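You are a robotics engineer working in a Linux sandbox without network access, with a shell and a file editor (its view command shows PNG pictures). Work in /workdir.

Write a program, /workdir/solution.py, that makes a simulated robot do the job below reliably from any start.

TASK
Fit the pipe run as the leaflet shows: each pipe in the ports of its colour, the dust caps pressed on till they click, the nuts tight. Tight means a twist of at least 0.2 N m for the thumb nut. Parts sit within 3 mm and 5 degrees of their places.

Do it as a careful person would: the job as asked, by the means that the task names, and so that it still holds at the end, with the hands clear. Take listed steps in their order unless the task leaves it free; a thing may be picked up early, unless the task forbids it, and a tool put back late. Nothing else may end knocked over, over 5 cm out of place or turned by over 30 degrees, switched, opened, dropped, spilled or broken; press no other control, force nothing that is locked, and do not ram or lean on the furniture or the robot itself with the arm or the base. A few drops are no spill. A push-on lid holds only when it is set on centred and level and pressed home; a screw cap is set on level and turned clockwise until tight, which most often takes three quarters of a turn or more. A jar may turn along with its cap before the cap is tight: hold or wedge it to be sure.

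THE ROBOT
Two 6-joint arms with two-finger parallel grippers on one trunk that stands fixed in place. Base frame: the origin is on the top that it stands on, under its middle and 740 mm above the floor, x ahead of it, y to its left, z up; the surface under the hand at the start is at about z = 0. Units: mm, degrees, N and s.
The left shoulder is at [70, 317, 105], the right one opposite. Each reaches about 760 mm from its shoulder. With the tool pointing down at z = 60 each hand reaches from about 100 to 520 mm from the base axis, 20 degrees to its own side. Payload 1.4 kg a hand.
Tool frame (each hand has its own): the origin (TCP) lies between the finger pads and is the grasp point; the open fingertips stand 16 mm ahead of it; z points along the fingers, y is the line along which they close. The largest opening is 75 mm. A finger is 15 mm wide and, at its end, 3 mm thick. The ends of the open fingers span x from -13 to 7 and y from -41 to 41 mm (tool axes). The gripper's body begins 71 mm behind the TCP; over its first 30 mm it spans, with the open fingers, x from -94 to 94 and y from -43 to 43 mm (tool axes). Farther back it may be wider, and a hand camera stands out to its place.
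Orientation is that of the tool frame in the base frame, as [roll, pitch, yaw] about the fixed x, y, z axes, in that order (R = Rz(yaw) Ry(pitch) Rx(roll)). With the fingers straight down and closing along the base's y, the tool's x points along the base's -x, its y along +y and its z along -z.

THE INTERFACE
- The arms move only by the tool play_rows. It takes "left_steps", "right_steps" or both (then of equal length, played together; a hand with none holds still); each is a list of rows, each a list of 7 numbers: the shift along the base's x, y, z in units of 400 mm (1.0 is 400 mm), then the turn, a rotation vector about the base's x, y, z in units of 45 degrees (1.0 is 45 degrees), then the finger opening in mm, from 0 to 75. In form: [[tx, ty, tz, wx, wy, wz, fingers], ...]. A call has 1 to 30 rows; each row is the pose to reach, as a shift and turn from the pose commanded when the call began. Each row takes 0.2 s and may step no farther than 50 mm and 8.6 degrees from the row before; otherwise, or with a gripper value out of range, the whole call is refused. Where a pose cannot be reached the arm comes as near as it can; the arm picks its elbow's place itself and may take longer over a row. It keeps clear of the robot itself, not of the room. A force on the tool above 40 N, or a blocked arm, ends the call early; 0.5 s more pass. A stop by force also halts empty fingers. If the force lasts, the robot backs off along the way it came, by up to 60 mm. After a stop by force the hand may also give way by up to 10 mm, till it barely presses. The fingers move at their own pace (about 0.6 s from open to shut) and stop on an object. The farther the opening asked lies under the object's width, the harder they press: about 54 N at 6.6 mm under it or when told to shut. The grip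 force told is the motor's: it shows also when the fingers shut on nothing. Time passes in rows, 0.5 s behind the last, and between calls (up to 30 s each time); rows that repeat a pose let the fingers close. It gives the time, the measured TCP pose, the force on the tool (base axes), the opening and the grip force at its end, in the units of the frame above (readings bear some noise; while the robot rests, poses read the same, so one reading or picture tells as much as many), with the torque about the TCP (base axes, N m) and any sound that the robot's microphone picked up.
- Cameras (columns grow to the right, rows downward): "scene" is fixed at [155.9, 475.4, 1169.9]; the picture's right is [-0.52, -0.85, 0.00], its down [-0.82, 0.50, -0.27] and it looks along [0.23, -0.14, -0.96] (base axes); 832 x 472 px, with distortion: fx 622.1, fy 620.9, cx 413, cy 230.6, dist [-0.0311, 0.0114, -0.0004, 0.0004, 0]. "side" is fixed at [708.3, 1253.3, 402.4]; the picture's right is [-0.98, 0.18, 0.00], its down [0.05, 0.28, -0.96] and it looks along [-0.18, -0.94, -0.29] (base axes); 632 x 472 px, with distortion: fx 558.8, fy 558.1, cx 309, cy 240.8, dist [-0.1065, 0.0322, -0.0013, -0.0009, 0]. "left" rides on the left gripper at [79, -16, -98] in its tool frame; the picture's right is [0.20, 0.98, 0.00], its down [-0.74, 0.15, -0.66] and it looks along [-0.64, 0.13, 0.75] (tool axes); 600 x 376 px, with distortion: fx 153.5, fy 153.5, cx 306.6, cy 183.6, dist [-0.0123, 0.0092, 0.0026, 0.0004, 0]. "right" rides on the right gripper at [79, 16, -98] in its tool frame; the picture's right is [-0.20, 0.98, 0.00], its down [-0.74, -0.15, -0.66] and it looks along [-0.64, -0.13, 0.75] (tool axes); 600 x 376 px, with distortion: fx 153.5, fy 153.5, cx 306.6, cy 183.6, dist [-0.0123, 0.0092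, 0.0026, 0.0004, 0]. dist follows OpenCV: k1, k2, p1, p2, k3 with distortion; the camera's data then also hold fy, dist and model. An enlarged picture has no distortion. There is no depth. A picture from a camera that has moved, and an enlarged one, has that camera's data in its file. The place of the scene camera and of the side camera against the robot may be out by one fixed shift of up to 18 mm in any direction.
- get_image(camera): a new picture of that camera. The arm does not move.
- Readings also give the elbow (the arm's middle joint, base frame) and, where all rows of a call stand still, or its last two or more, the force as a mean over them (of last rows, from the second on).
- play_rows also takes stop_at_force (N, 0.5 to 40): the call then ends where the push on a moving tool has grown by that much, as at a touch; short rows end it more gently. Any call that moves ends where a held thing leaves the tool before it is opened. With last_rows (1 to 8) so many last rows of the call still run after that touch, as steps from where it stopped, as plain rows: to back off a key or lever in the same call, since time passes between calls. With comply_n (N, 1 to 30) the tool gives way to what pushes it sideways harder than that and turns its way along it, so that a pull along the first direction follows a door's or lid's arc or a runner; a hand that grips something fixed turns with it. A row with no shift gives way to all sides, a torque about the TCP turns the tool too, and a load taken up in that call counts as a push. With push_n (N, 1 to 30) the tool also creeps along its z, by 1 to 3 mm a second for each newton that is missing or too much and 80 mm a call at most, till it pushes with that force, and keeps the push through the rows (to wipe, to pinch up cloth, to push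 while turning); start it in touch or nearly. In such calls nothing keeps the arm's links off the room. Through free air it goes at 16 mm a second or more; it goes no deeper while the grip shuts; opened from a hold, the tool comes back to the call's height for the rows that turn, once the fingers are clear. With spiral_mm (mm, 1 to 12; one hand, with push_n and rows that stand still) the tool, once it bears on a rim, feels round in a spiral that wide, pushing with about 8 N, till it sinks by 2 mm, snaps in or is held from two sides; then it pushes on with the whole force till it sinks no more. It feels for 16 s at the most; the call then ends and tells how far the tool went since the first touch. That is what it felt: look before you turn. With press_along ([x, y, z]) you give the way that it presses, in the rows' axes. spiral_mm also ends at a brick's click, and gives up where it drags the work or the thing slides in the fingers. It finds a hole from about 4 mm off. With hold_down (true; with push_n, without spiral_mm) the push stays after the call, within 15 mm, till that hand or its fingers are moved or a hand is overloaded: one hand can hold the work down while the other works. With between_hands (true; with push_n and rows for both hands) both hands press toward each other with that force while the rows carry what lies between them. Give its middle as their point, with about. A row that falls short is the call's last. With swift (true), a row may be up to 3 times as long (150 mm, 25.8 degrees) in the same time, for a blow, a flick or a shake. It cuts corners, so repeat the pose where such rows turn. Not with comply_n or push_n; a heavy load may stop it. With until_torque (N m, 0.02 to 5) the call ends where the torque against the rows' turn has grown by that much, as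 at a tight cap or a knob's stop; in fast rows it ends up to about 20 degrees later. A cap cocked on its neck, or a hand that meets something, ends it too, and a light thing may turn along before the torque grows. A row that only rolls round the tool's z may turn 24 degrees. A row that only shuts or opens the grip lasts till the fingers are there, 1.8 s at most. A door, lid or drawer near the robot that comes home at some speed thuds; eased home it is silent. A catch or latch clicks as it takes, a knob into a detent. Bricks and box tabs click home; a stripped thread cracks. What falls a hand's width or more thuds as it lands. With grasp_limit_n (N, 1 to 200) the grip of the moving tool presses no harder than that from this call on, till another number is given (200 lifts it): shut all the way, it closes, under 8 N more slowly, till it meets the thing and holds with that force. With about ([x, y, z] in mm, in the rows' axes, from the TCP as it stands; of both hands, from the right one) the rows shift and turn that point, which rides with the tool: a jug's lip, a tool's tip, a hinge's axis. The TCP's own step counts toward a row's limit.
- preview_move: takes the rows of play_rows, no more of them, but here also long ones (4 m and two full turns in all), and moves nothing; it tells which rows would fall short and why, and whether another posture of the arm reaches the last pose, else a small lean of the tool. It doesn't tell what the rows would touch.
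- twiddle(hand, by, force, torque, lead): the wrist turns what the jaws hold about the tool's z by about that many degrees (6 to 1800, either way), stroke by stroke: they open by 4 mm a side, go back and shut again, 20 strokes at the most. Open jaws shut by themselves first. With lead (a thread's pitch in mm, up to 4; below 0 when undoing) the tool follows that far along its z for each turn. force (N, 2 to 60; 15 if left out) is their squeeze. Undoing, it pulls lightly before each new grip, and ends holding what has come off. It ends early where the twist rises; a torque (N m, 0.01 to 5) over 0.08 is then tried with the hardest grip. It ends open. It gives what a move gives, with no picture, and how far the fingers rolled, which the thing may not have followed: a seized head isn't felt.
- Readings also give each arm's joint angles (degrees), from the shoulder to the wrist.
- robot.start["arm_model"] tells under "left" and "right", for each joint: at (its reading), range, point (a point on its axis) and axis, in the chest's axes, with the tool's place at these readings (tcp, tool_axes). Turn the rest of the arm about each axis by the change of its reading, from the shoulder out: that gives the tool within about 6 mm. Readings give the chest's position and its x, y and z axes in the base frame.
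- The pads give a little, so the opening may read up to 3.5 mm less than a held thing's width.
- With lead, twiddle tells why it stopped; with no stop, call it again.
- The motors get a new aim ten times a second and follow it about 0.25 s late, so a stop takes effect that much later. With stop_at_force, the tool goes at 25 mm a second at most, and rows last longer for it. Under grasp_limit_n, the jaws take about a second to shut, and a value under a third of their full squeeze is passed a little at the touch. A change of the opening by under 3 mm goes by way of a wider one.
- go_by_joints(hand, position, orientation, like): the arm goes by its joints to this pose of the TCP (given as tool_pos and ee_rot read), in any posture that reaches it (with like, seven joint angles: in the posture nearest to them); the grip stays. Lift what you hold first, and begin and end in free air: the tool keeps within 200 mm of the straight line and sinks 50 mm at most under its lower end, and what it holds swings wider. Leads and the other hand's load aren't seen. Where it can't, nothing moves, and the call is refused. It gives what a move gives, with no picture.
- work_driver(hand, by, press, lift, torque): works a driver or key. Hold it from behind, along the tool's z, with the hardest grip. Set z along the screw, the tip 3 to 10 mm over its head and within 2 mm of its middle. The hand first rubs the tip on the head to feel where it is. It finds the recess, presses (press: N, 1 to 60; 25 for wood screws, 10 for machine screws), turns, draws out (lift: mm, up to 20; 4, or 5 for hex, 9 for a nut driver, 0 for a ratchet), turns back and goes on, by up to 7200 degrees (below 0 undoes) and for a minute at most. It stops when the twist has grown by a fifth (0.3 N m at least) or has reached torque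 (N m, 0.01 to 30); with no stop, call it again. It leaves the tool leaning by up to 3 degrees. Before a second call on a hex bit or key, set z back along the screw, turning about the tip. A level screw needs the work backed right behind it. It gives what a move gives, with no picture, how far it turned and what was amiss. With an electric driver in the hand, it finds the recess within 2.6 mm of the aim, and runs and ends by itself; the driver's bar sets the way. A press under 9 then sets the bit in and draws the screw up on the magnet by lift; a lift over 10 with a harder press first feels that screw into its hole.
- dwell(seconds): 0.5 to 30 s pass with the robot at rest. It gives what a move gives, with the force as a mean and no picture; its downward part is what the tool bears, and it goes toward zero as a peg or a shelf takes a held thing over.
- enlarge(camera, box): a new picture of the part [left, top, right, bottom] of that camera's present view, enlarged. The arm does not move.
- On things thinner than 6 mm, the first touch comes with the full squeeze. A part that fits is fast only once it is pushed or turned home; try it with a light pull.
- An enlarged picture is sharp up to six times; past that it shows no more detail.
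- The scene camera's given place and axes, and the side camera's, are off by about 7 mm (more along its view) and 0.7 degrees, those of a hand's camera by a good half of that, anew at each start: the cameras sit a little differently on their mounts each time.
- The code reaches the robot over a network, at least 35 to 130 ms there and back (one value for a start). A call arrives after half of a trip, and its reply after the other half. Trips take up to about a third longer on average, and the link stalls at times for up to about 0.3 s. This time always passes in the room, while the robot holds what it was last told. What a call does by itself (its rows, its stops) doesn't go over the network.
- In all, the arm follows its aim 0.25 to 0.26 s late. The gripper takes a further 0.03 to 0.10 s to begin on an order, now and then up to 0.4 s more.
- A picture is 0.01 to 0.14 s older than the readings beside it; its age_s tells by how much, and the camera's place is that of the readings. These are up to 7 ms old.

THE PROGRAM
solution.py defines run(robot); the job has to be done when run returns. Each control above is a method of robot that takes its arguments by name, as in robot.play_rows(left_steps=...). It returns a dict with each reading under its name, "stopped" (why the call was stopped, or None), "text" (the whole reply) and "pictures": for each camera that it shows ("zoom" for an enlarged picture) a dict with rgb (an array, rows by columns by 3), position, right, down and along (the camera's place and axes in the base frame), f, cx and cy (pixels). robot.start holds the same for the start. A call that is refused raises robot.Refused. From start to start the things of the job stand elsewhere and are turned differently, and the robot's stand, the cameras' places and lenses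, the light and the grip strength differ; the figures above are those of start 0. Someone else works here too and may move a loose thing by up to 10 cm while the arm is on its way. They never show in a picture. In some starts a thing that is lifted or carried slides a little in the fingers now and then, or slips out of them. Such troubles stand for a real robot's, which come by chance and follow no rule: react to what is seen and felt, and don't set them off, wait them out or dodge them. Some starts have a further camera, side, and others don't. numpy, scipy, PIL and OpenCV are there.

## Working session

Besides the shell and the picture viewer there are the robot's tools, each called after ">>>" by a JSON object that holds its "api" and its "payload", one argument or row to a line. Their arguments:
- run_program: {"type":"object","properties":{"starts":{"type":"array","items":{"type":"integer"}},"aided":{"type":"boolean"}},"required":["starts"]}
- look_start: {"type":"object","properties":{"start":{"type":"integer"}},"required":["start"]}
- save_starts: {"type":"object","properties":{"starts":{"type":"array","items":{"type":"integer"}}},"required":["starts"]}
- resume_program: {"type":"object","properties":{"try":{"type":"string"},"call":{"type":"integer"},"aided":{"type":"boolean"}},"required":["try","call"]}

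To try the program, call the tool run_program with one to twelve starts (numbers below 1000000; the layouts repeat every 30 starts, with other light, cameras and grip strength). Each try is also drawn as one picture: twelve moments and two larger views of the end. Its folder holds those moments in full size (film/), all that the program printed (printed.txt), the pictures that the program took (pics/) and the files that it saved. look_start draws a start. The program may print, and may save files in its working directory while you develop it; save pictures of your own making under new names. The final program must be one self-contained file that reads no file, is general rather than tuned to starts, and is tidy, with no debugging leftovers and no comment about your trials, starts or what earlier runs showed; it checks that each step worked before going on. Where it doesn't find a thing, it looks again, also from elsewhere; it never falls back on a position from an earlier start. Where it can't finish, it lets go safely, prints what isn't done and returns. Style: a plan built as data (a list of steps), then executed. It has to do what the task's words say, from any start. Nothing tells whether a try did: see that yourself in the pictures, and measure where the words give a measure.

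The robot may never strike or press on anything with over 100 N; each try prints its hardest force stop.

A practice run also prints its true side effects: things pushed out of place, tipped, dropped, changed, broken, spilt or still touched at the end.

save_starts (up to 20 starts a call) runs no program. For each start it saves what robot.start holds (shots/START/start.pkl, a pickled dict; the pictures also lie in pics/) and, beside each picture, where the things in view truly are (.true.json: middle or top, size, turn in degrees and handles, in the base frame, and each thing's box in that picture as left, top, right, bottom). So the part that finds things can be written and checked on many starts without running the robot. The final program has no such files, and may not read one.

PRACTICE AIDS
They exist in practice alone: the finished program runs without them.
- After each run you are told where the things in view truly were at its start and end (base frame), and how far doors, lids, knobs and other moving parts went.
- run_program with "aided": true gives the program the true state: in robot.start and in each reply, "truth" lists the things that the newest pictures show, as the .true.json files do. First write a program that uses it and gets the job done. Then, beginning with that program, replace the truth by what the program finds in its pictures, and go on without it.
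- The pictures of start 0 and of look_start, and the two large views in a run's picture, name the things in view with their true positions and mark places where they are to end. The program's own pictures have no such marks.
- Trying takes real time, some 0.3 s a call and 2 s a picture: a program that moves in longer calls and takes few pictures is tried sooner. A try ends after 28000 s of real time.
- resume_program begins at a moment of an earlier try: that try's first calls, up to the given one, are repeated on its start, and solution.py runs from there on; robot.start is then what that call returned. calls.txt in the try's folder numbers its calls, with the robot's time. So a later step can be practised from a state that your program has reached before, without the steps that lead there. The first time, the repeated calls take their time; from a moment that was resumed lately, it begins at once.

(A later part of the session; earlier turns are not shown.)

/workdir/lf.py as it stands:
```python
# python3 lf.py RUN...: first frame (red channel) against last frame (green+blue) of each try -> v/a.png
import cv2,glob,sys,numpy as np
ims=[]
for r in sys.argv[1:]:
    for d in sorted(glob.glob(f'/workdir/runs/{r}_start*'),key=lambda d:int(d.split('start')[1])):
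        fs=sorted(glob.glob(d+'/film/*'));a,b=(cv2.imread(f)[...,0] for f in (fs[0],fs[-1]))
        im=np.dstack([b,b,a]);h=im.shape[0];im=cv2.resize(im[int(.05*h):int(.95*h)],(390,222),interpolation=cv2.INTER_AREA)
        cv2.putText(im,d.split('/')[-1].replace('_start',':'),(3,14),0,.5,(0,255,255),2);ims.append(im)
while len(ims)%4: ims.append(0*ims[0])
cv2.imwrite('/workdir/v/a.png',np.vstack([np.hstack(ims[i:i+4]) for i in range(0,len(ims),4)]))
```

>>> {"api": "run_program", "payload": {
  "starts": [20,21,22,23,24,25,26,27,28,29,211,222]
}}

```text
start 20: the program ran to its end; ended at 2373 s after 1325 calls; force stops 0; side effects: none; picture: runs/027_start20/film.png
truly, at the start (base frame, mm): red banded pipe middle [342.0, 395.0, 27.0], turned 0.0 degrees; yellow banded pipe middle [342.0, 321.0, 27.0], turned 0.0 degrees; blue banded pipe middle [388.0, 535.0, 23.0], turned -21.0 degrees; green banded pipe middle [342.0, 469.0, 39.0], turned 0.0 degrees; purple banded pipe middle [342.0, 432.0, 39.0], turned 0.0 degrees; black clamp block middle [166.0, -120.0, 9.0], turned -94.0 degrees; black clamp block middle [434.0, -104.0, 9.0], turned 157.0 degrees; brown clamp block middle [115.0, 72.0, 12.0], turned -141.0 degrees; brown clamp block middle [493.0, -243.0, 12.0], turned -87.0 degrees; cream clamp block middle [162.0, -192.0, 8.0], turned 97.0 degrees; cream clamp block middle [505.0, -466.0, 8.0], turned -16.0 degrees; thumb nut middle [265.0, -328.0, 10.0], turned 139.0 degrees; thumb nut middle [381.0, -265.0, 10.0], turned 144.0 degrees; thumb nut middle [452.0, 56.0, 10.0], turned -93.0 degrees; dust cap middle [294.0, -194.0, 9.0], turned 52.0 degrees; dust cap middle [289.0, -126.0, 9.0], turned 164.0 degrees
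truly, at the end (base frame, mm): red banded pipe middle [277.0, 80.0, 43.0], turned -90.0 degrees; yellow banded pipe middle [307.0, 81.0, 43.0], turned -90.0 degrees; blue banded pipe middle [337.0, 80.0, 43.0], turned -90.0 degrees; green banded pipe middle [292.0, 81.0, 55.0], turned -90.0 degrees; purple banded pipe middle [322.0, 80.0, 55.0], turned -90.0 degrees; black clamp block middle [307.0, 126.0, 49.0], turned -90.0 degrees; black clamp block middle [307.0, 35.0, 49.0], turned 90.0 degrees; brown clamp block middle [307.0, 125.0, 70.0], turned -90.0 degrees; brown clamp block middle [308.0, 34.0, 70.0], turned -90.0 degrees; cream clamp block middle [308.0, 125.0, 90.0], turned -90.0 degrees; cream clamp block middle [308.0, 34.0, 90.0], turned 90.0 degrees; thumb nut middle [251.0, 35.0, 108.0], turned -41.0 degrees; thumb nut middle [363.0, 35.0, 108.0], turned -157.0 degrees; thumb nut middle [251.0, 125.0, 108.0], turned -163.0 degrees; thumb nut middle [363.0, 125.0, 108.0], turned -73.0 degrees; dust cap middle [368.0, -68.0, 43.0], turned 29.0 degrees
The pipe run is fitted.
19 2373.1 277 2919 2

start 21: the program ran to its end; ended at 3718 s after 1930 calls; force stops 0; side effects: none; picture: runs/027_start21/film.png
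truly, at the start (base frame, mm): red banded pipe middle [377.0, 293.0, 17.0], turned 179.0 degrees; yellow banded pipe middle [342.0, 321.0, 27.0], turned 0.0 degrees; blue banded pipe middle [389.0, 552.0, 23.0], turned -180.0 degrees; green banded pipe middle [342.0, 469.0, 39.0], turned 0.0 degrees; purple banded pipe middle [342.0, 432.0, 39.0], turned 0.0 degrees; black clamp block middle [85.0, -104.0, 9.0], turned -53.0 degrees; black clamp block middle [383.0, -134.0, 9.0], turned -78.0 degrees; brown clamp block middle [257.0, -202.0, 12.0], turned -90.0 degrees; brown clamp block middle [434.0, -193.0, 12.0], turned -87.0 degrees; cream clamp block middle [273.0, -304.0, 8.0], turned -5.0 degrees; cream clamp block middle [463.0, -282.0, 8.0], turned 54.0 degrees; thumb nut middle [146.0, -423.0, 10.0], turned -9.0 degrees; thumb nut middle [343.0, -467.0, 10.0], turned -7.0 degrees; thumb nut middle [219.0, -419.0, 10.0], turned -75.0 degrees; thumb nut middle [601.0, -295.0, 10.0], turned -123.0 degrees; dust cap middle [582.0, -366.0, 9.0], turned -143.0 degrees
truly, at the end (base frame, mm): red banded pipe middle [277.0, 80.0, 43.0], turned 90.0 degrees; yellow banded pipe middle [307.0, 79.0, 43.0], turned -90.0 degrees; blue banded pipe middle [337.0, 80.0, 43.0], turned 90.0 degrees; green banded pipe middle [292.0, 80.0, 55.0], turned -90.0 degrees; purple banded pipe middle [322.0, 80.0, 55.0], turned -90.0 degrees; black clamp block middle [307.0, 126.0, 49.0], turned 90.0 degrees; black clamp block middle [308.0, 34.0, 49.0], turned -90.0 degrees; brown clamp block middle [308.0, 35.0, 70.0], turned -90.0 degrees; brown clamp block middle [307.0, 124.0, 70.0], turned -90.0 degrees; cream clamp block middle [308.0, 125.0, 90.0], turned 90.0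 degrees; cream clamp block middle [307.0, 35.0, 90.0], turned 89.0 degrees; thumb nut middle [251.0, 35.0, 108.0], turned 16.0 degrees; thumb nut middle [363.0, 35.0, 108.0], turned 56.0 degrees; thumb nut middle [363.0, 125.0, 108.0], turned 43.0 degrees; thumb nut middle [251.0, 125.0, 108.0], turned -84.0 degrees; dust cap middle [246.0, 228.0, 43.0], turned -66.0 degrees
The pipe run is fitted.
19 3718.0 512 4398 1

start 22: the program ran to its end; ended at 1889 s after 1116 calls; force stops 0; side effects: none; picture: runs/027_start22/film.png
truly, at the start (base frame, mm): red banded pipe middle [342.0, 95.0, 27.0], turned 0.0 degrees; yellow banded pipe middle [342.0, 21.0, 27.0], turned 0.0 degrees; blue banded pipe middle [342.0, 58.0, 27.0], turned 0.0 degrees; green banded pipe middle [342.0, 169.0, 39.0], turned 0.0 degrees; purple banded pipe middle [342.0, 132.0, 39.0], turned 0.0 degrees; black clamp block middle [205.0, -439.0, 9.0], turned 94.0 degrees; black clamp block middle [368.0, -610.0, 9.0], turned 81.0 degrees; brown clamp block middle [215.0, -565.0, 12.0], turned 86.0 degrees; brown clamp block middle [500.0, -469.0, 12.0], turned -97.0 degrees; cream clamp block middle [47.0, -586.0, 8.0], turned -150.0 degrees; cream clamp block middle [507.0, -542.0, 8.0], turned -88.0 degrees; thumb nut middle [130.0, -660.0, 10.0], turned 39.0 degrees; thumb nut middle [473.0, -730.0, 10.0], turned 65.0 degrees; thumb nut middle [39.0, -445.0, 10.0], turned -14.0 degrees; thumb nut middle [168.0, -501.0, 10.0], turned -92.0 degrees; dust cap middle [371.0, -551.0, 9.0], turned -113.0 degrees
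truly, at the end (base frame, mm): red banded pipe middle [277.0, -219.0, 43.0], turned 90.0 degrees; yellow banded pipe middle [307.0, -220.0, 43.0], turned 90.0 degrees; blue banded pipe middle [337.0, -220.0, 43.0], turned -90.0 degrees; green banded pipe middle [292.0, -220.0, 55.0], turned -90.0 degrees; purple banded pipe middle [322.0, -220.0, 55.0], turned -90.0 degrees; black clamp block middle [308.0, -175.0, 49.0], turned 90.0 degrees; black clamp block middle [308.0, -265.0, 49.0], turned 90.0 degrees; brown clamp block middle [307.0, -176.0, 70.0], turned 90.0 degrees; brown clamp block middle [307.0, -264.0, 70.0], turned -90.0 degrees; cream clamp block middle [307.0, -175.0, 90.0], turned -90.0 degrees; cream clamp block middle [307.0, -265.0, 90.0], turned -90.0 degrees; thumb nut middle [363.0, -265.0, 108.0], turned 124.0 degrees; thumb nut middle [251.0, -265.0, 108.0], turned 66.0 degrees; thumb nut middle [251.0, -175.0, 108.0], turned -131.0 degrees; thumb nut middle [363.0, -175.0, 108.0], turned -28.0 degrees; dust cap middle [368.0, -368.0, 43.0], turned -122.0 degrees
The pipe run is fitted.
19 1889.0 233 2506 0

start 23: the program ran to its end; ended at 2561 s after 1545 calls; force stops 0; side effects: none; picture: runs/027_start23/film.png
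truly, at the start (base frame, mm): red banded pipe middle [342.0, 595.0, 27.0], turned 0.0 degrees; yellow banded pipe middle [212.0, 483.0, 15.0], turned -175.0 degrees; blue banded pipe middle [427.0, 341.0, 23.0], turned 81.0 degrees; green banded pipe middle [342.0, 669.0, 39.0], turned 0.0 degrees; purple banded pipe middle [342.0, 632.0, 39.0], turned 0.0 degrees; black clamp block middle [253.0, 62.0, 9.0], turned -86.0 degrees; black clamp block middle [473.0, 36.0, 9.0], turned -94.0 degrees; brown clamp block middle [164.0, -21.0, 12.0], turned -103.0 degrees; brown clamp block middle [417.0, -18.0, 12.0], turned -93.0 degrees; cream clamp block middle [217.0, -237.0, 8.0], turned -132.0 degrees; cream clamp block middle [443.0, -88.0, 8.0], turned 90.0 degrees; thumb nut middle [265.0, -68.0, 10.0], turned -97.0 degrees; thumb nut middle [36.0, 143.0, 10.0], turned -175.0 degrees; thumb nut middle [507.0, -203.0, 10.0], turned 23.0 degrees; thumb nut middle [220.0, -153.0, 10.0], turned -82.0 degrees; dust cap middle [77.0, -150.0, 9.0], turned -129.0 degrees
truly, at the end (base frame, mm): red banded pipe middle [277.0, 281.0, 43.0], turned 90.0 degrees; yellow banded pipe middle [307.0, 280.0, 43.0], turned -90.0 degrees; blue banded pipe middle [337.0, 280.0, 43.0], turned -90.0 degrees; green banded pipe middle [292.0, 280.0, 55.0], turned -90.0 degrees; purple banded pipe middle [322.0, 280.0, 55.0], turned -90.0 degrees; black clamp block middle [307.0, 325.0, 49.0], turned -90.0 degrees; black clamp block middle [307.0, 235.0, 49.0], turned -90.0 degrees; brown clamp block middle [307.0, 325.0, 70.0], turned -90.0 degrees; brown clamp block middle [307.0, 236.0, 70.0], turned -90.0 degrees; cream clamp block middle [307.0, 236.0, 90.0], turned -90.0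 degrees; cream clamp block middle [307.0, 326.0, 90.0], turned 90.0 degrees; thumb nut middle [363.0, 325.0, 108.0], turned -61.0 degrees; thumb nut middle [251.0, 325.0, 108.0], turned -129.0 degrees; thumb nut middle [251.0, 235.0, 108.0], turned 88.0 degrees; thumb nut middle [363.0, 235.0, 108.0], turned -46.0 degrees; dust cap middle [246.0, 428.0, 43.0], turned 0.0 degrees
The pipe run is fitted.
19 2561.1 346 3008 1

start 24: the program ran to its end; ended at 2115 s after 1181 calls; force stops 0; side effects: none; picture: runs/027_start24/film.png
truly, at the start (base frame, mm): red banded pipe middle [290.0, 579.0, 23.0], turned 168.0 degrees; yellow banded pipe middle [427.0, 123.0, 23.0], turned 99.0 degrees; blue banded pipe middle [342.0, 358.0, 27.0], turned 0.0 degrees; green banded pipe middle [342.0, 469.0, 39.0], turned 0.0 degrees; purple banded pipe middle [342.0, 432.0, 39.0], turned 0.0 degrees; black clamp block middle [151.0, 77.0, 9.0], turned -146.0 degrees; black clamp block middle [426.0, -125.0, 9.0], turned 4.0 degrees; brown clamp block middle [154.0, -326.0, 12.0], turned 10.0 degrees; brown clamp block middle [391.0, -253.0, 12.0], turned 112.0 degrees; cream clamp block middle [148.0, -151.0, 8.0], turned -46.0 degrees; cream clamp block middle [532.0, -415.0, 8.0], turned 131.0 degrees; thumb nut middle [267.0, -288.0, 10.0], turned -64.0 degrees; thumb nut middle [406.0, -474.0, 10.0], turned 44.0 degrees; thumb nut middle [315.0, -419.0, 10.0], turned 82.0 degrees; thumb nut middle [372.0, -403.0, 10.0], turned -17.0 degrees; dust cap middle [117.0, -425.0, 9.0], turned 22.0 degrees
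truly, at the end (base frame, mm): red banded pipe middle [277.0, 80.0, 43.0], turned 90.0 degrees; yellow banded pipe middle [307.0, 80.0, 43.0], turned 90.0 degrees; blue banded pipe middle [337.0, 79.0, 43.0], turned -90.0 degrees; green banded pipe middle [292.0, 80.0, 55.0], turned -90.0 degrees; purple banded pipe middle [322.0, 81.0, 55.0], turned -90.0 degrees; black clamp block middle [307.0, 126.0, 49.0], turned -90.0 degrees; black clamp block middle [308.0, 34.0, 49.0], turned -90.0 degrees; brown clamp block middle [307.0, 35.0, 70.0], turned -90.0 degrees; brown clamp block middle [307.0, 125.0, 70.0], turned 90.0 degrees; cream clamp block middle [306.0, 126.0, 90.0], turned 90.0 degrees; cream clamp block middle [306.0, 34.0, 90.0], turned 90.0 degrees; thumb nut middle [363.0, 125.0, 108.0], turned 13.0 degrees; thumb nut middle [251.0, 35.0, 108.0], turned 96.0 degrees; thumb nut middle [363.0, 35.0, 108.0], turned 102.0 degrees; thumb nut middle [251.0, 125.0, 108.0], turned 57.0 degrees; dust cap middle [246.0, 228.0, 43.0], turned 22.0 degrees
The pipe run is fitted.
19 2115.3 246 2677 1

start 25: the program ran to its end; ended at 2246 s after 1277 calls; force stops 0; side effects: none; picture: runs/027_start25/film.png
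truly, at the start (base frame, mm): red banded pipe middle [242.0, 677.0, 23.0], turned 24.0 degrees; yellow banded pipe middle [412.0, 250.0, 23.0], turned 89.0 degrees; blue banded pipe middle [260.0, 380.0, 23.0], turned -172.0 degrees; green banded pipe middle [342.0, 569.0, 39.0], turned 0.0 degrees; purple banded pipe middle [342.0, 532.0, 39.0], turned 0.0 degrees; black clamp block middle [135.0, 113.0, 9.0], turned 93.0 degrees; black clamp block middle [340.0, -79.0, 9.0], turned 68.0 degrees; brown clamp block middle [171.0, -64.0, 12.0], turned -66.0 degrees; brown clamp block middle [503.0, -155.0, 12.0], turned 112.0 degrees; cream clamp block middle [200.0, -182.0, 8.0], turned -152.0 degrees; cream clamp block middle [630.0, -235.0, 8.0], turned -9.0 degrees; thumb nut middle [285.0, -196.0, 10.0], turned 142.0 degrees; thumb nut middle [393.0, -193.0, 10.0], turned -12.0 degrees; thumb nut middle [203.0, -339.0, 10.0], turned 110.0 degrees; thumb nut middle [426.0, -303.0, 10.0], turned 31.0 degrees; dust cap middle [551.0, -87.0, 9.0], turned 109.0 degrees
truly, at the end (base frame, mm): red banded pipe middle [277.0, 180.0, 43.0], turned -90.0 degrees; yellow banded pipe middle [307.0, 179.0, 43.0], turned -90.0 degrees; blue banded pipe middle [337.0, 180.0, 43.0], turned 90.0 degrees; green banded pipe middle [292.0, 180.0, 55.0], turned -90.0 degrees; purple banded pipe middle [322.0, 180.0, 55.0], turned -90.0 degrees; black clamp block middle [308.0, 225.0, 49.0], turned 90.0 degrees; black clamp block middle [307.0, 136.0, 49.0], turned 90.0 degrees; brown clamp block middle [308.0, 225.0, 70.0], turned 90.0 degrees; brown clamp block middle [308.0, 135.0, 70.0], turned 90.0 degrees; cream clamp block middle [307.0, 226.0, 90.0], turned -90.0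 degrees; cream clamp block middle [307.0, 135.0, 90.0], turned -90.0 degrees; thumb nut middle [363.0, 225.0, 108.0], turned -154.0 degrees; thumb nut middle [363.0, 135.0, 108.0], turned 25.0 degrees; thumb nut middle [251.0, 135.0, 108.0], turned -137.0 degrees; thumb nut middle [251.0, 225.0, 108.0], turned 97.0 degrees; dust cap middle [246.0, 32.0, 43.0], turned 89.0 degrees
The pipe run is fitted.
19 2246.0 257 2808 1

start 26: the program ran to its end; ended at 2388 s after 1376 calls; force stops 0; side effects: none; picture: runs/027_start26/film.png
truly, at the start (base frame, mm): red banded pipe middle [285.0, 638.0, 23.0], turned -157.0 degrees; yellow banded pipe middle [342.0, 421.0, 27.0], turned 0.0 degrees; blue banded pipe middle [342.0, 458.0, 27.0], turned 0.0 degrees; green banded pipe middle [342.0, 569.0, 39.0], turned 0.0 degrees; purple banded pipe middle [342.0, 532.0, 39.0], turned 0.0 degrees; black clamp block middle [91.0, 131.0, 9.0], turned -31.0 degrees; black clamp block middle [456.0, -179.0, 9.0], turned -92.0 degrees; brown clamp block middle [140.0, -94.0, 12.0], turned -100.0 degrees; brown clamp block middle [437.0, -111.0, 12.0], turned -73.0 degrees; cream clamp block middle [324.0, -357.0, 8.0], turned -3.0 degrees; cream clamp block middle [158.0, -153.0, 8.0], turned 95.0 degrees; thumb nut middle [306.0, -188.0, 10.0], turned -104.0 degrees; thumb nut middle [425.0, 71.0, 10.0], turned -94.0 degrees; thumb nut middle [201.0, -247.0, 10.0], turned 6.0 degrees; thumb nut middle [393.0, -276.0, 10.0], turned -8.0 degrees; dust cap middle [376.0, -394.0, 9.0], turned 60.0 degrees
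truly, at the end (base frame, mm): red banded pipe middle [278.0, 179.0, 43.0], turned 90.0 degrees; yellow banded pipe middle [308.0, 180.0, 43.0], turned -90.0 degrees; blue banded pipe middle [338.0, 180.0, 43.0], turned -90.0 degrees; green banded pipe middle [292.0, 180.0, 55.0], turned -90.0 degrees; purple banded pipe middle [322.0, 180.0, 55.0], turned -90.0 degrees; black clamp block middle [308.0, 226.0, 49.0], turned 90.0 degrees; black clamp block middle [308.0, 136.0, 49.0], turned 90.0 degrees; brown clamp block middle [308.0, 225.0, 70.0], turned -90.0 degrees; brown clamp block middle [308.0, 135.0, 70.0], turned 90.0 degrees; cream clamp block middle [307.0, 136.0, 90.0], turned 90.0 degrees; cream clamp block middle [307.0, 225.0, 90.0], turned 90.0 degrees; thumb nut middle [363.0, 135.0, 108.0], turned -41.0 degrees; thumb nut middle [363.0, 225.0, 108.0], turned -122.0 degrees; thumb nut middle [251.0, 225.0, 108.0], turned -7.0 degrees; thumb nut middle [251.0, 135.0, 108.0], turned 33.0 degrees; dust cap middle [368.0, 32.0, 43.0], turned -128.0 degrees
The pipe run is fitted.
19 2387.9 286 2959 3

start 27: the program ran to its end; ended at 1531 s after 979 calls; force stops 0; side effects: none; picture: runs/027_start27/film.png
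truly, at the start (base frame, mm): red banded pipe middle [308.0, 370.0, 25.0], turned -173.0 degrees; yellow banded pipe middle [462.0, 711.0, 23.0], turned -7.0 degrees; blue banded pipe middle [342.0, 558.0, 27.0], turned 0.0 degrees; green banded pipe middle [342.0, 669.0, 39.0], turned 0.0 degrees; purple banded pipe middle [342.0, 632.0, 39.0], turned 0.0 degrees; black clamp block middle [232.0, -12.0, 9.0], turned -111.0 degrees; black clamp block middle [610.0, -107.0, 9.0], turned 179.0 degrees; brown clamp block middle [421.0, 106.0, 12.0], turned -34.0 degrees; brown clamp block middle [456.0, 330.0, 12.0], turned -179.0 degrees; cream clamp block middle [163.0, 265.0, 8.0], turned 172.0 degrees; cream clamp block middle [378.0, -63.0, 8.0], turned 54.0 degrees; thumb nut middle [474.0, -62.0, 10.0], turned 62.0 degrees; thumb nut middle [109.0, -18.0, 10.0], turned -13.0 degrees; thumb nut middle [410.0, -212.0, 10.0], turned -74.0 degrees; thumb nut middle [45.0, 127.0, 10.0], turned 51.0 degrees; dust cap middle [214.0, 86.0, 9.0], turned -143.0 degrees
truly, at the end (base frame, mm): red banded pipe middle [227.0, -220.0, 6.0], turned 96.0 degrees; yellow banded pipe middle [277.0, 274.0, 52.0], turned 108.0 degrees; blue banded pipe middle [298.0, 272.0, 52.0], turned -67.0 degrees; green banded pipe middle [342.0, 669.0, 39.0], turned 0.0 degrees; purple banded pipe middle [342.0, 632.0, 39.0], turned 0.0 degrees; black clamp block middle [306.0, 324.0, 49.0], turned -90.0 degrees; black clamp block middle [306.0, 235.0, 49.0], turned 90.0 degrees; brown clamp block middle [421.0, 106.0, 12.0], turned -34.0 degrees; brown clamp block middle [456.0, 330.0, 12.0], turned -179.0 degrees; cream clamp block middle [163.0, 265.0, 8.0], turned 172.0 degrees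; cream clamp block middle [378.0, -63.0, 8.0], turned 54.0 degrees; thumb nut middle [474.0, -62.0, 10.0], turned 62.0 degrees; thumb nut middle [109.0, -18.0, 10.0], turned -13.0 degrees; thumb nut middle [410.0, -212.0, 10.0], turned -74.0 degrees; thumb nut middle [45.0, 127.0, 10.0], turned 51.0 degrees; dust cap middle [368.0, 428.0, 43.0], turned -24.0 degrees
Stopped, since the right arm was stopped: stopped in row 3 (right hand): the arm was blocked; the commanded pose is now the measured one.
Not done: plug in the short pipes; lay the brown blocks; plug in the long pipes; lay the cream blocks; tighten the thumb nuts.
8 1530.5 261 2084 11

start 28: the program ran to its end; ended at 2128 s after 1282 calls; force stops 0; side effects: none; picture: runs/027_start28/film.png
truly, at the start (base frame, mm): red banded pipe middle [663.0, 391.0, 27.0], turned -45.0 degrees; yellow banded pipe middle [351.0, 373.0, 23.0], turned -99.0 degrees; blue banded pipe middle [636.0, 365.0, 27.0], turned -45.0 degrees; green banded pipe middle [715.0, 443.0, 39.0], turned -45.0 degrees; purple banded pipe middle [689.0, 417.0, 39.0], turned -45.0 degrees; black clamp block middle [191.0, 207.0, 9.0], turned -69.0 degrees; black clamp block middle [336.0, -50.0, 9.0], turned -135.0 degrees; brown clamp block middle [214.0, -75.0, 12.0], turned 136.0 degrees; brown clamp block middle [372.0, -193.0, 12.0], turned -171.0 degrees; cream clamp block middle [-1.0, -111.0, 8.0], turned -52.0 degrees; cream clamp block middle [232.0, -260.0, 8.0], turned 10.0 degrees; thumb nut middle [242.0, -136.0, 10.0], turned -23.0 degrees; thumb nut middle [435.0, 54.0, 10.0], turned 113.0 degrees; thumb nut middle [67.0, -135.0, 10.0], turned 94.0 degrees; thumb nut middle [284.0,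 -87.0, 10.0], turned -17.0 degrees; dust cap middle [215.0, -15.0, 9.0], turned -38.0 degrees
truly, at the end (base frame, mm): red banded pipe middle [394.0, 215.0, 43.0], turned -135.0 degrees; yellow banded pipe middle [416.0, 193.0, 43.0], turned -135.0 degrees; blue banded pipe middle [436.0, 171.0, 43.0], turned 45.0 degrees; green banded pipe middle [404.0, 204.0, 55.0], turned -135.0 degrees; purple banded pipe middle [426.0, 183.0, 55.0], turned 45.0 degrees; black clamp block middle [446.0, 224.0, 49.0], turned -135.0 degrees; black clamp block middle [383.0, 161.0, 49.0], turned -135.0 degrees; brown clamp block middle [446.0, 225.0, 70.0], turned -135.0 degrees; brown clamp block middle [383.0, 162.0, 70.0], turned -135.0 degrees; cream clamp block middle [384.0, 161.0, 90.0], turned -135.0 degrees; cream clamp block middle [446.0, 225.0, 90.0], turned 45.0 degrees; thumb nut middle [423.0, 122.0, 108.0], turned -3.0 degrees; thumb nut middle [407.0, 264.0, 108.0], turned 97.0 degrees; thumb nut middle [344.0, 201.0, 108.0], turned 147.0 degrees; thumb nut middle [486.0, 185.0, 108.0], turned 26.0 degrees; dust cap middle [267.0, 132.0, 43.0], turned 97.0 degrees
The pipe run is fitted.
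19 2128.4 253 2720 0

start 29: the program ran to its end; ended at 2070 s after 1194 calls; force stops 0; side effects: none; picture: runs/027_start29/film.png
truly, at the start (base frame, mm): red banded pipe middle [342.0, 395.0, 27.0], turned 0.0 degrees; yellow banded pipe middle [401.0, 172.0, 24.0], turned 104.0 degrees; blue banded pipe middle [225.0, 569.0, 23.0], turned 22.0 degrees; green banded pipe middle [342.0, 469.0, 39.0], turned 0.0 degrees; purple banded pipe middle [342.0, 432.0, 39.0], turned 0.0 degrees; black clamp block middle [169.0, -18.0, 9.0], turned -29.0 degrees; black clamp block middle [453.0, -44.0, 9.0], turned 169.0 degrees; brown clamp block middle [258.0, -193.0, 12.0], turned -75.0 degrees; brown clamp block middle [518.0, -176.0, 12.0], turned -101.0 degrees; cream clamp block middle [214.0, -254.0, 8.0], turned -87.0 degrees; cream clamp block middle [504.0, -250.0, 8.0], turned -86.0 degrees; thumb nut middle [385.0, -344.0, 10.0], turned -153.0 degrees; thumb nut middle [242.0, -393.0, 10.0], turned 164.0 degrees; thumb nut middle [236.0, -329.0, 10.0], turned 67.0 degrees; thumb nut middle [485.0, -320.0, 10.0], turned -1.0 degrees; dust cap middle [304.0, -301.0, 9.0], turned -34.0 degrees
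truly, at the end (base frame, mm): red banded pipe middle [277.0, 79.0, 43.0], turned -90.0 degrees; yellow banded pipe middle [307.0, 80.0, 43.0], turned 90.0 degrees; blue banded pipe middle [337.0, 80.0, 43.0], turned -90.0 degrees; green banded pipe middle [292.0, 80.0, 55.0], turned -90.0 degrees; purple banded pipe middle [322.0, 80.0, 55.0], turned -90.0 degrees; black clamp block middle [308.0, 126.0, 49.0], turned 90.0 degrees; black clamp block middle [307.0, 34.0, 49.0], turned 90.0 degrees; brown clamp block middle [307.0, 124.0, 70.0], turned 90.0 degrees; brown clamp block middle [308.0, 34.0, 70.0], turned -90.0 degrees; cream clamp block middle [307.0, 35.0, 90.0], turned 90.0 degrees; cream clamp block middle [307.0, 125.0, 90.0], turned -90.0 degrees; thumb nut middle [363.0, 35.0, 108.0], turned -107.0 degrees; thumb nut middle [363.0, 125.0, 108.0], turned -78.0 degrees; thumb nut middle [251.0, 125.0, 108.0], turned 157.0 degrees; thumb nut middle [251.0, 35.0, 108.0], turned 25.0 degrees; dust cap middle [368.0, -68.0, 43.0], turned 7.0 degrees
The pipe run is fitted.
19 2069.6 242 2649 0

start 211: the program ran to its end; ended at 2248 s after 1360 calls; force stops 0; side effects: none; picture: runs/027_start211/film.png
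truly, at the start (base frame, mm): red banded pipe middle [342.0, 595.0, 27.0], turned 0.0 degrees; yellow banded pipe middle [226.0, 455.0, 23.0], turned 6.0 degrees; blue banded pipe middle [342.0, 558.0, 27.0], turned 0.0 degrees; green banded pipe middle [342.0, 669.0, 39.0], turned 0.0 degrees; purple banded pipe middle [342.0, 632.0, 39.0], turned 0.0 degrees; black clamp block middle [242.0, 0.0, 9.0], turned 178.0 degrees; black clamp block middle [401.0, 31.0, 9.0], turned -103.0 degrees; brown clamp block middle [135.0, -180.0, 12.0], turned -87.0 degrees; brown clamp block middle [419.0, 230.0, 12.0], turned 179.0 degrees; cream clamp block middle [84.0, 159.0, 8.0], turned -129.0 degrees; cream clamp block middle [358.0, -29.0, 8.0], turned -92.0 degrees; thumb nut middle [65.0, -57.0, 10.0], turned 111.0 degrees; thumb nut middle [391.0, -223.0, 10.0], turned -130.0 degrees; thumb nut middle [395.0, -96.0, 10.0], turned 103.0 degrees; thumb nut middle [569.0, -7.0, 10.0], turned 68.0 degrees; dust cap middle [514.0, -92.0, 9.0], turned 143.0 degrees
truly, at the end (base frame, mm): red banded pipe middle [278.0, 281.0, 43.0], turned 90.0 degrees; yellow banded pipe middle [308.0, 280.0, 43.0], turned -90.0 degrees; blue banded pipe middle [337.0, 280.0, 43.0], turned -90.0 degrees; green banded pipe middle [292.0, 280.0, 55.0], turned -90.0 degrees; purple banded pipe middle [322.0, 280.0, 55.0], turned -90.0 degrees; black clamp block middle [308.0, 325.0, 49.0], turned -90.0 degrees; black clamp block middle [308.0, 236.0, 49.0], turned -90.0 degrees; brown clamp block middle [307.0, 236.0, 70.0], turned 90.0 degrees; brown clamp block middle [308.0, 325.0, 70.0], turned -90.0 degrees; cream clamp block middle [307.0, 236.0, 90.0], turned -90.0 degrees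; cream clamp block middle [307.0, 326.0, 90.0], turned -90.0 degrees; thumb nut middle [363.0, 235.0, 108.0], turned -170.0 degrees; thumb nut middle [251.0, 325.0, 108.0], turned -14.0 degrees; thumb nut middle [363.0, 325.0, 108.0], turned 129.0 degrees; thumb nut middle [251.0, 235.0, 108.0], turned 88.0 degrees; dust cap middle [246.0, 132.0, 43.0], turned -180.0 degrees
The pipe run is fitted.
19 2248.0 272 2819 1

start 222: the program ran to its end; ended at 2528 s after 1432 calls; force stops 0; side effects: none; picture: runs/027_start222/film.png
truly, at the start (base frame, mm): red banded pipe middle [333.0, 681.0, 23.0], turned 5.0 degrees; yellow banded pipe middle [442.0, 178.0, 23.0], turned -99.0 degrees; blue banded pipe middle [342.0, 458.0, 27.0], turned 0.0 degrees; green banded pipe middle [342.0, 569.0, 39.0], turned 0.0 degrees; purple banded pipe middle [342.0, 532.0, 39.0], turned 0.0 degrees; black clamp block middle [159.0, -359.0, 9.0], turned -11.0 degrees; black clamp block middle [393.0, -17.0, 9.0], turned -90.0 degrees; brown clamp block middle [274.0, -349.0, 12.0], turned 57.0 degrees; brown clamp block middle [403.0, -91.0, 12.0], turned 93.0 degrees; cream clamp block middle [132.0, 15.0, 8.0], turned -57.0 degrees; cream clamp block middle [396.0, -176.0, 8.0], turned -58.0 degrees; thumb nut middle [280.0, -265.0, 10.0], turned 91.0 degrees; thumb nut middle [565.0, -209.0, 10.0], turned 116.0 degrees; thumb nut middle [531.0, -348.0, 10.0], turned 78.0 degrees; thumb nut middle [171.0, -81.0, 10.0], turned 61.0 degrees; dust cap middle [248.0, -116.0, 9.0], turned 63.0 degrees
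truly, at the end (base frame, mm): red banded pipe middle [277.0, 180.0, 43.0], turned 90.0 degrees; yellow banded pipe middle [307.0, 180.0, 43.0], turned -90.0 degrees; blue banded pipe middle [337.0, 180.0, 43.0], turned -90.0 degrees; green banded pipe middle [292.0, 180.0, 55.0], turned -90.0 degrees; purple banded pipe middle [322.0, 180.0, 55.0], turned -90.0 degrees; black clamp block middle [308.0, 136.0, 49.0], turned 90.0 degrees; black clamp block middle [307.0, 225.0, 49.0], turned -90.0 degrees; brown clamp block middle [308.0, 135.0, 70.0], turned 90.0 degrees; brown clamp block middle [307.0, 226.0, 70.0], turned 90.0 degrees; cream clamp block middle [307.0, 226.0, 90.0], turned 90.0 degrees; cream clamp block middle [307.0, 135.0, 90.0], turned -90.0 degrees; thumb nut middle [363.0, 135.0, 108.0], turned 97.0 degrees; thumb nut middle [251.0, 135.0, 108.0], turned 111.0 degrees; thumb nut middle [251.0, 225.0, 108.0], turned 144.0 degrees; thumb nut middle [363.0, 225.0, 108.0], turned 97.0 degrees; dust cap middle [368.0, 32.0, 43.0], turned 173.0 degrees
The pipe run is fitted.
19 2527.6 290 3055 2
```

```bash
cd /workdir; python3 lf.py 027; grep -n "TROUBLE\|STOPPED\|carry\|plan \|===" runs/027_start27/log.txt | cut -c1-210 | tail -62
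```

```text
63:[82 112s] carry dust cap left 0 [0. 0. 0.] [ 0.   0.  20.5] from [218.  78.  -0.] to [376. 418.  34.] tilt 0.04
71:[93 133s] off plan [-0.6   0.36 -0.8  -0.01 -0.8  -0.01] room [20.37 13.86] gap [ 3.14 25.   37.12]
100:[126 173s] plan dust cap 0 direct left 4.97 first None
101:[126 173s] carry dust cap left 0 [0. 0. 0.] [ 0.   0.  20.5] from [ 219. -113.   -0.] to [373. 123.  34.] tilt 0.06
110:[140 194s] off plan [-0.39  0.29 -0.79  0.05 -0.15  0.  ] room [18.82 12.28] gap [ 3.19 25.   37.46]
138:[172 231s] plan dust cap 0 direct left 7.92 first None
139:[172 231s] carry dust cap left 0 [  0. -28.   0.] [-4.23  0.   21.91] from [ 319. -205.   -0.] to [252. 419.  34.] tilt 0.09
148:[186 250s] off plan [ 1.05  0.1  -0.82 -0.12 -0.33  0.07] room [33.71 40.  ] gap [ 3.75 25.   37.73]
217:[254 329s] STOPPED None [-3.  -0.7 23.5] 16.90 ["hed as far as the arm can: row 3 (row 3: the arm would meet the robot's body; short by 8.0 mm and 2.0 degrees)"]
218:[255 330s] TROUBLE Trouble the left arm was stopped: it came too near the robot itself
247:[332 508s] plan dust cap 0 direct left 2.89 first None
248:[332 508s] carry dust cap left 0 [0. 0. 0.] [ 0.   0.  20.5] from [ 26. 564.   0.] to [252. 419.  34.] tilt 0.08
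256:[343 540s] off plan [-0.04  0.16  1.42 -0.02 -0.95  0.01] room [25.82 18.8 ] gap [ 5.15 25.   39.29]
280:[371 571s] plan dust cap 0 direct right 12.97 first None
281:[371 571s] carry dust cap right 0 [0. 8. 0.] [ 1.25  0.   20.96] from [  24. -175.   -0.] to [249. 123.  34.] tilt 0.09
289:[386 602s] off plan [-0.02 -0.12 -0.29  0.02 -0.96  0.  ] room [15.2  12.42] gap [ 3.66 25.   38.02]
317:[418 641s] plan black block 0 direct left 3.23 first None
318:[418 641s] carry black block left 0 [ 0. -8.  0.] [-1.25  0.   21.32] from [237. -20.  -0.] to [312. 316.  40.] tilt 0.07
326:[433 670s] off plan [ 1.14 -0.03 -1.01 -0.05 -0.19  0.08] room [32.71 13.09] gap [ 3.68 11.53 43.21]
352:[460 701s] plan black block 0 direct left inf first (black block right 12.00)
353:[460 701s] carry black block right 0 [15.97  7.95  1.12] [ 1.25 -4.54 23.82] from [ 615. -118.   -0.] to [ 149. -108.    0.] tilt 0.00
368:[489 751s] plan black block 0 direct left 3.48 first None
369:[489 751s] carry black block left 0 [ 0. -8.  0.] [-1.25  0.   21.32] from [ 143. -111.    0.] to [312. 226.  40.] tilt 0.09
378:[505 778s] off plan [ 0.68 -0.06 -1.5  -0.12 -0.23 -0.17] room [32.4  12.85] gap [ 3.21 11.73 42.79]
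406:[534 811s] plan yellow pipe 0 direct left 11.84 first None
407:[534 811s] carry yellow pipe left 0 [  7.95 -15.97  -1.12] [-83.93  -0.94   6.66] from [475. 703.  29.] to [312. 270.  58.] tilt 0.12
420:[551 835s] off plan [ 2.88  0.16 -5.26 -0.11  0.49  0.15] room [9.46 2.91] gap [ 7.23 12.6  41.53]
423:[557 848s] off plan [ 3.25  0.36 -6.86  0.38  4.02  0.2 ] room [7.37 0.98] gap [ 6.58 12.93 40.06]
511:[639 933s] plan blue pipe 0 direct left 3.03 first (red pipe left 15.98)
512:[639 933s] carry red pipe left 1 [-5.  0.  0.] [-36.75   1.06  12.15] from [314. 360.  40.] to [115. 633.  39.] tilt 0.00
520:[651 956s] STOPPED stopped in row 8 (left hand): the held thing left the tool; the commanded pose is now the measured one [4.3 3.  2.1] 0.00 []
521:[652 957s] TROUBLE Slipped the left arm was stopped: stopped in row 8 (left hand): the held thing left the tool; the commanded pose is now the measured one
533:[694 1034s] plan blue pipe 0 direct left 3.03 first None
534:[694 1034s] carry blue pipe left 0 [0. 0. 0.] [-21.   0.   7.] from [353. 549.  33.] to [342. 271.  58.] tilt 0.09
541:[704 1055s] off plan [ 0.25  0.14  0.29 -0.25 -0.01  0.44] room [23.97 16.46] gap [ 5.66  5.16 48.78]
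544:[709 1063s] off plan [ 1.36 -0.22 -1.45 -0.07  1.14  0.35] room [24.57 17.05] gap [ 6.8   4.95 46.96]
569:[733 1088s] plan red pipe 0 direct left inf first (red pipe left 83.54)
570:[733 1088s] carry red pipe left 1 [-145.   -0.   -0.] [-73.5    7.    -9.99] from [248. 351.  18.] to [ 75. 594.   9.] tilt 133.00
578:[746 1119s] STOPPED stopped in row 19 (left hand): the held thing left the tool; the commanded pose is now the measured one [1.5 1.3 0.1] 0.20 []
580:[747 1119s] TROUBLE Slipped the left arm was stopped: stopped in row 19 (left hand): the held thing left the tool; the commanded pose is now the measured one
592:[783 1185s] plan red pipe 0 direct left inf first (red pipe left 85.39)
593:[783 1185s] carry red pipe left 1 [-154.25   -3.59   16.21] [ -1.87   5.62 -12.06] from [200. 349.  37.] to [ 75. 594.   9.] tilt 133.00
600:[795 1220s] STOPPED stopped in row 11 (left hand): the held thing left the tool; the commanded pose is now the measured one [ 0.  -0.4 -0.1] 0.00 []
602:[796 1220s] TROUBLE Slipped the left arm was stopped: stopped in row 11 (left hand): the held thing left the tool; the commanded pose is now the measured one
610:[828 1278s] plan red pipe 0 direct left inf first (red pipe left 19.59)
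611:[828 1278s] carry red pipe left 1 [-79.69   9.98  -8.38] [ 1.87 12.57  2.22] from [119. 434.   6.] to [ 347. -228.   39.] tilt 0.00
641:[895 1406s] plan red pipe 0 direct left inf first (red pipe right 22.57)
642:[895 1406s] carry red pipe right 1 [-84.66  -9.71   8.9 ] [-38.62  13.26   1.16] from [ 311. -201.    6.] to [ 148. -126.   39.] tilt 0.00
650:[909 1446s] STOPPED stopped in row 19 (right hand): the arm was blocked (forearm on something outside); the commanded pose is now the measured one [ 2.5 -2.1 -2.1] 10.80 []
651:[910 1447s] TROUBLE Trouble the right arm was stopped: stopped in row 19 (right hand): the arm was blocked (forearm on something outside); the commanded pose is now the measured one
656:[915 1451s] STOPPED stopped in row 4 (right hand): the arm was blocked (forearm on something outside); the commanded pose is now the measured one [-1.   1.4 -0.1] 10.80 []
657:[916 1451s] TROUBLE Trouble the right arm was stopped: stopped in row 4 (right hand): the arm was blocked (forearm on something outside); the commanded pose is now the measured one
664:[924 1459s] STOPPED stopped in row 10 (right hand): the arm was blocked (forearm on something outside); the commanded pose is now the measured one [1.8 0.9 3.8] 10.80 []
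665:[925 1460s] TROUBLE Trouble the right arm was stopped: stopped in row 10 (right hand): the arm was blocked (forearm on something outside); the commanded pose is now the measured one
672:[933 1468s] STOPPED stopped in row 10 (right hand): the arm was blocked (forearm on something outside); the commanded pose is now the measured one [1.  1.3 4.5] 10.80 []
673:[934 1469s] TROUBLE Trouble the right arm was stopped: stopped in row 10 (right hand): the arm was blocked (forearm on something outside); the commanded pose is now the measured one
680:[942 1476s] STOPPED stopped in row 10 (right hand): the arm was blocked (forearm on something outside); the commanded pose is now the measured one [0.5 1.1 5. ] 10.80 []
681:[943 1477s] TROUBLE Trouble the right arm was stopped: stopped in row 10 (right hand): the arm was blocked (forearm on something outside); the commanded pose is now the measured one
686:[948 1481s] STOPPED stopped in row 4 (right hand): the arm was blocked (forearm on something outside); the commanded pose is now the measured one [-0.3  0.2  0.5] 10.80 []
687:[949 1482s] TROUBLE Trouble the right arm was stopped: stopped in row 4 (right hand): the arm was blocked (forearm on something outside); the commanded pose is now the measured one
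692:[953 1487s] STOPPED stopped in row 3 (right hand): the arm was blocked; the commanded pose is now the measured one [ 1.2 -2.6 -1.1] 10.80 []
693:[954 1488s] TROUBLE Trouble the right arm was stopped: stopped in row 3 (right hand): the arm was blocked; the commanded pose is now the measured one
```

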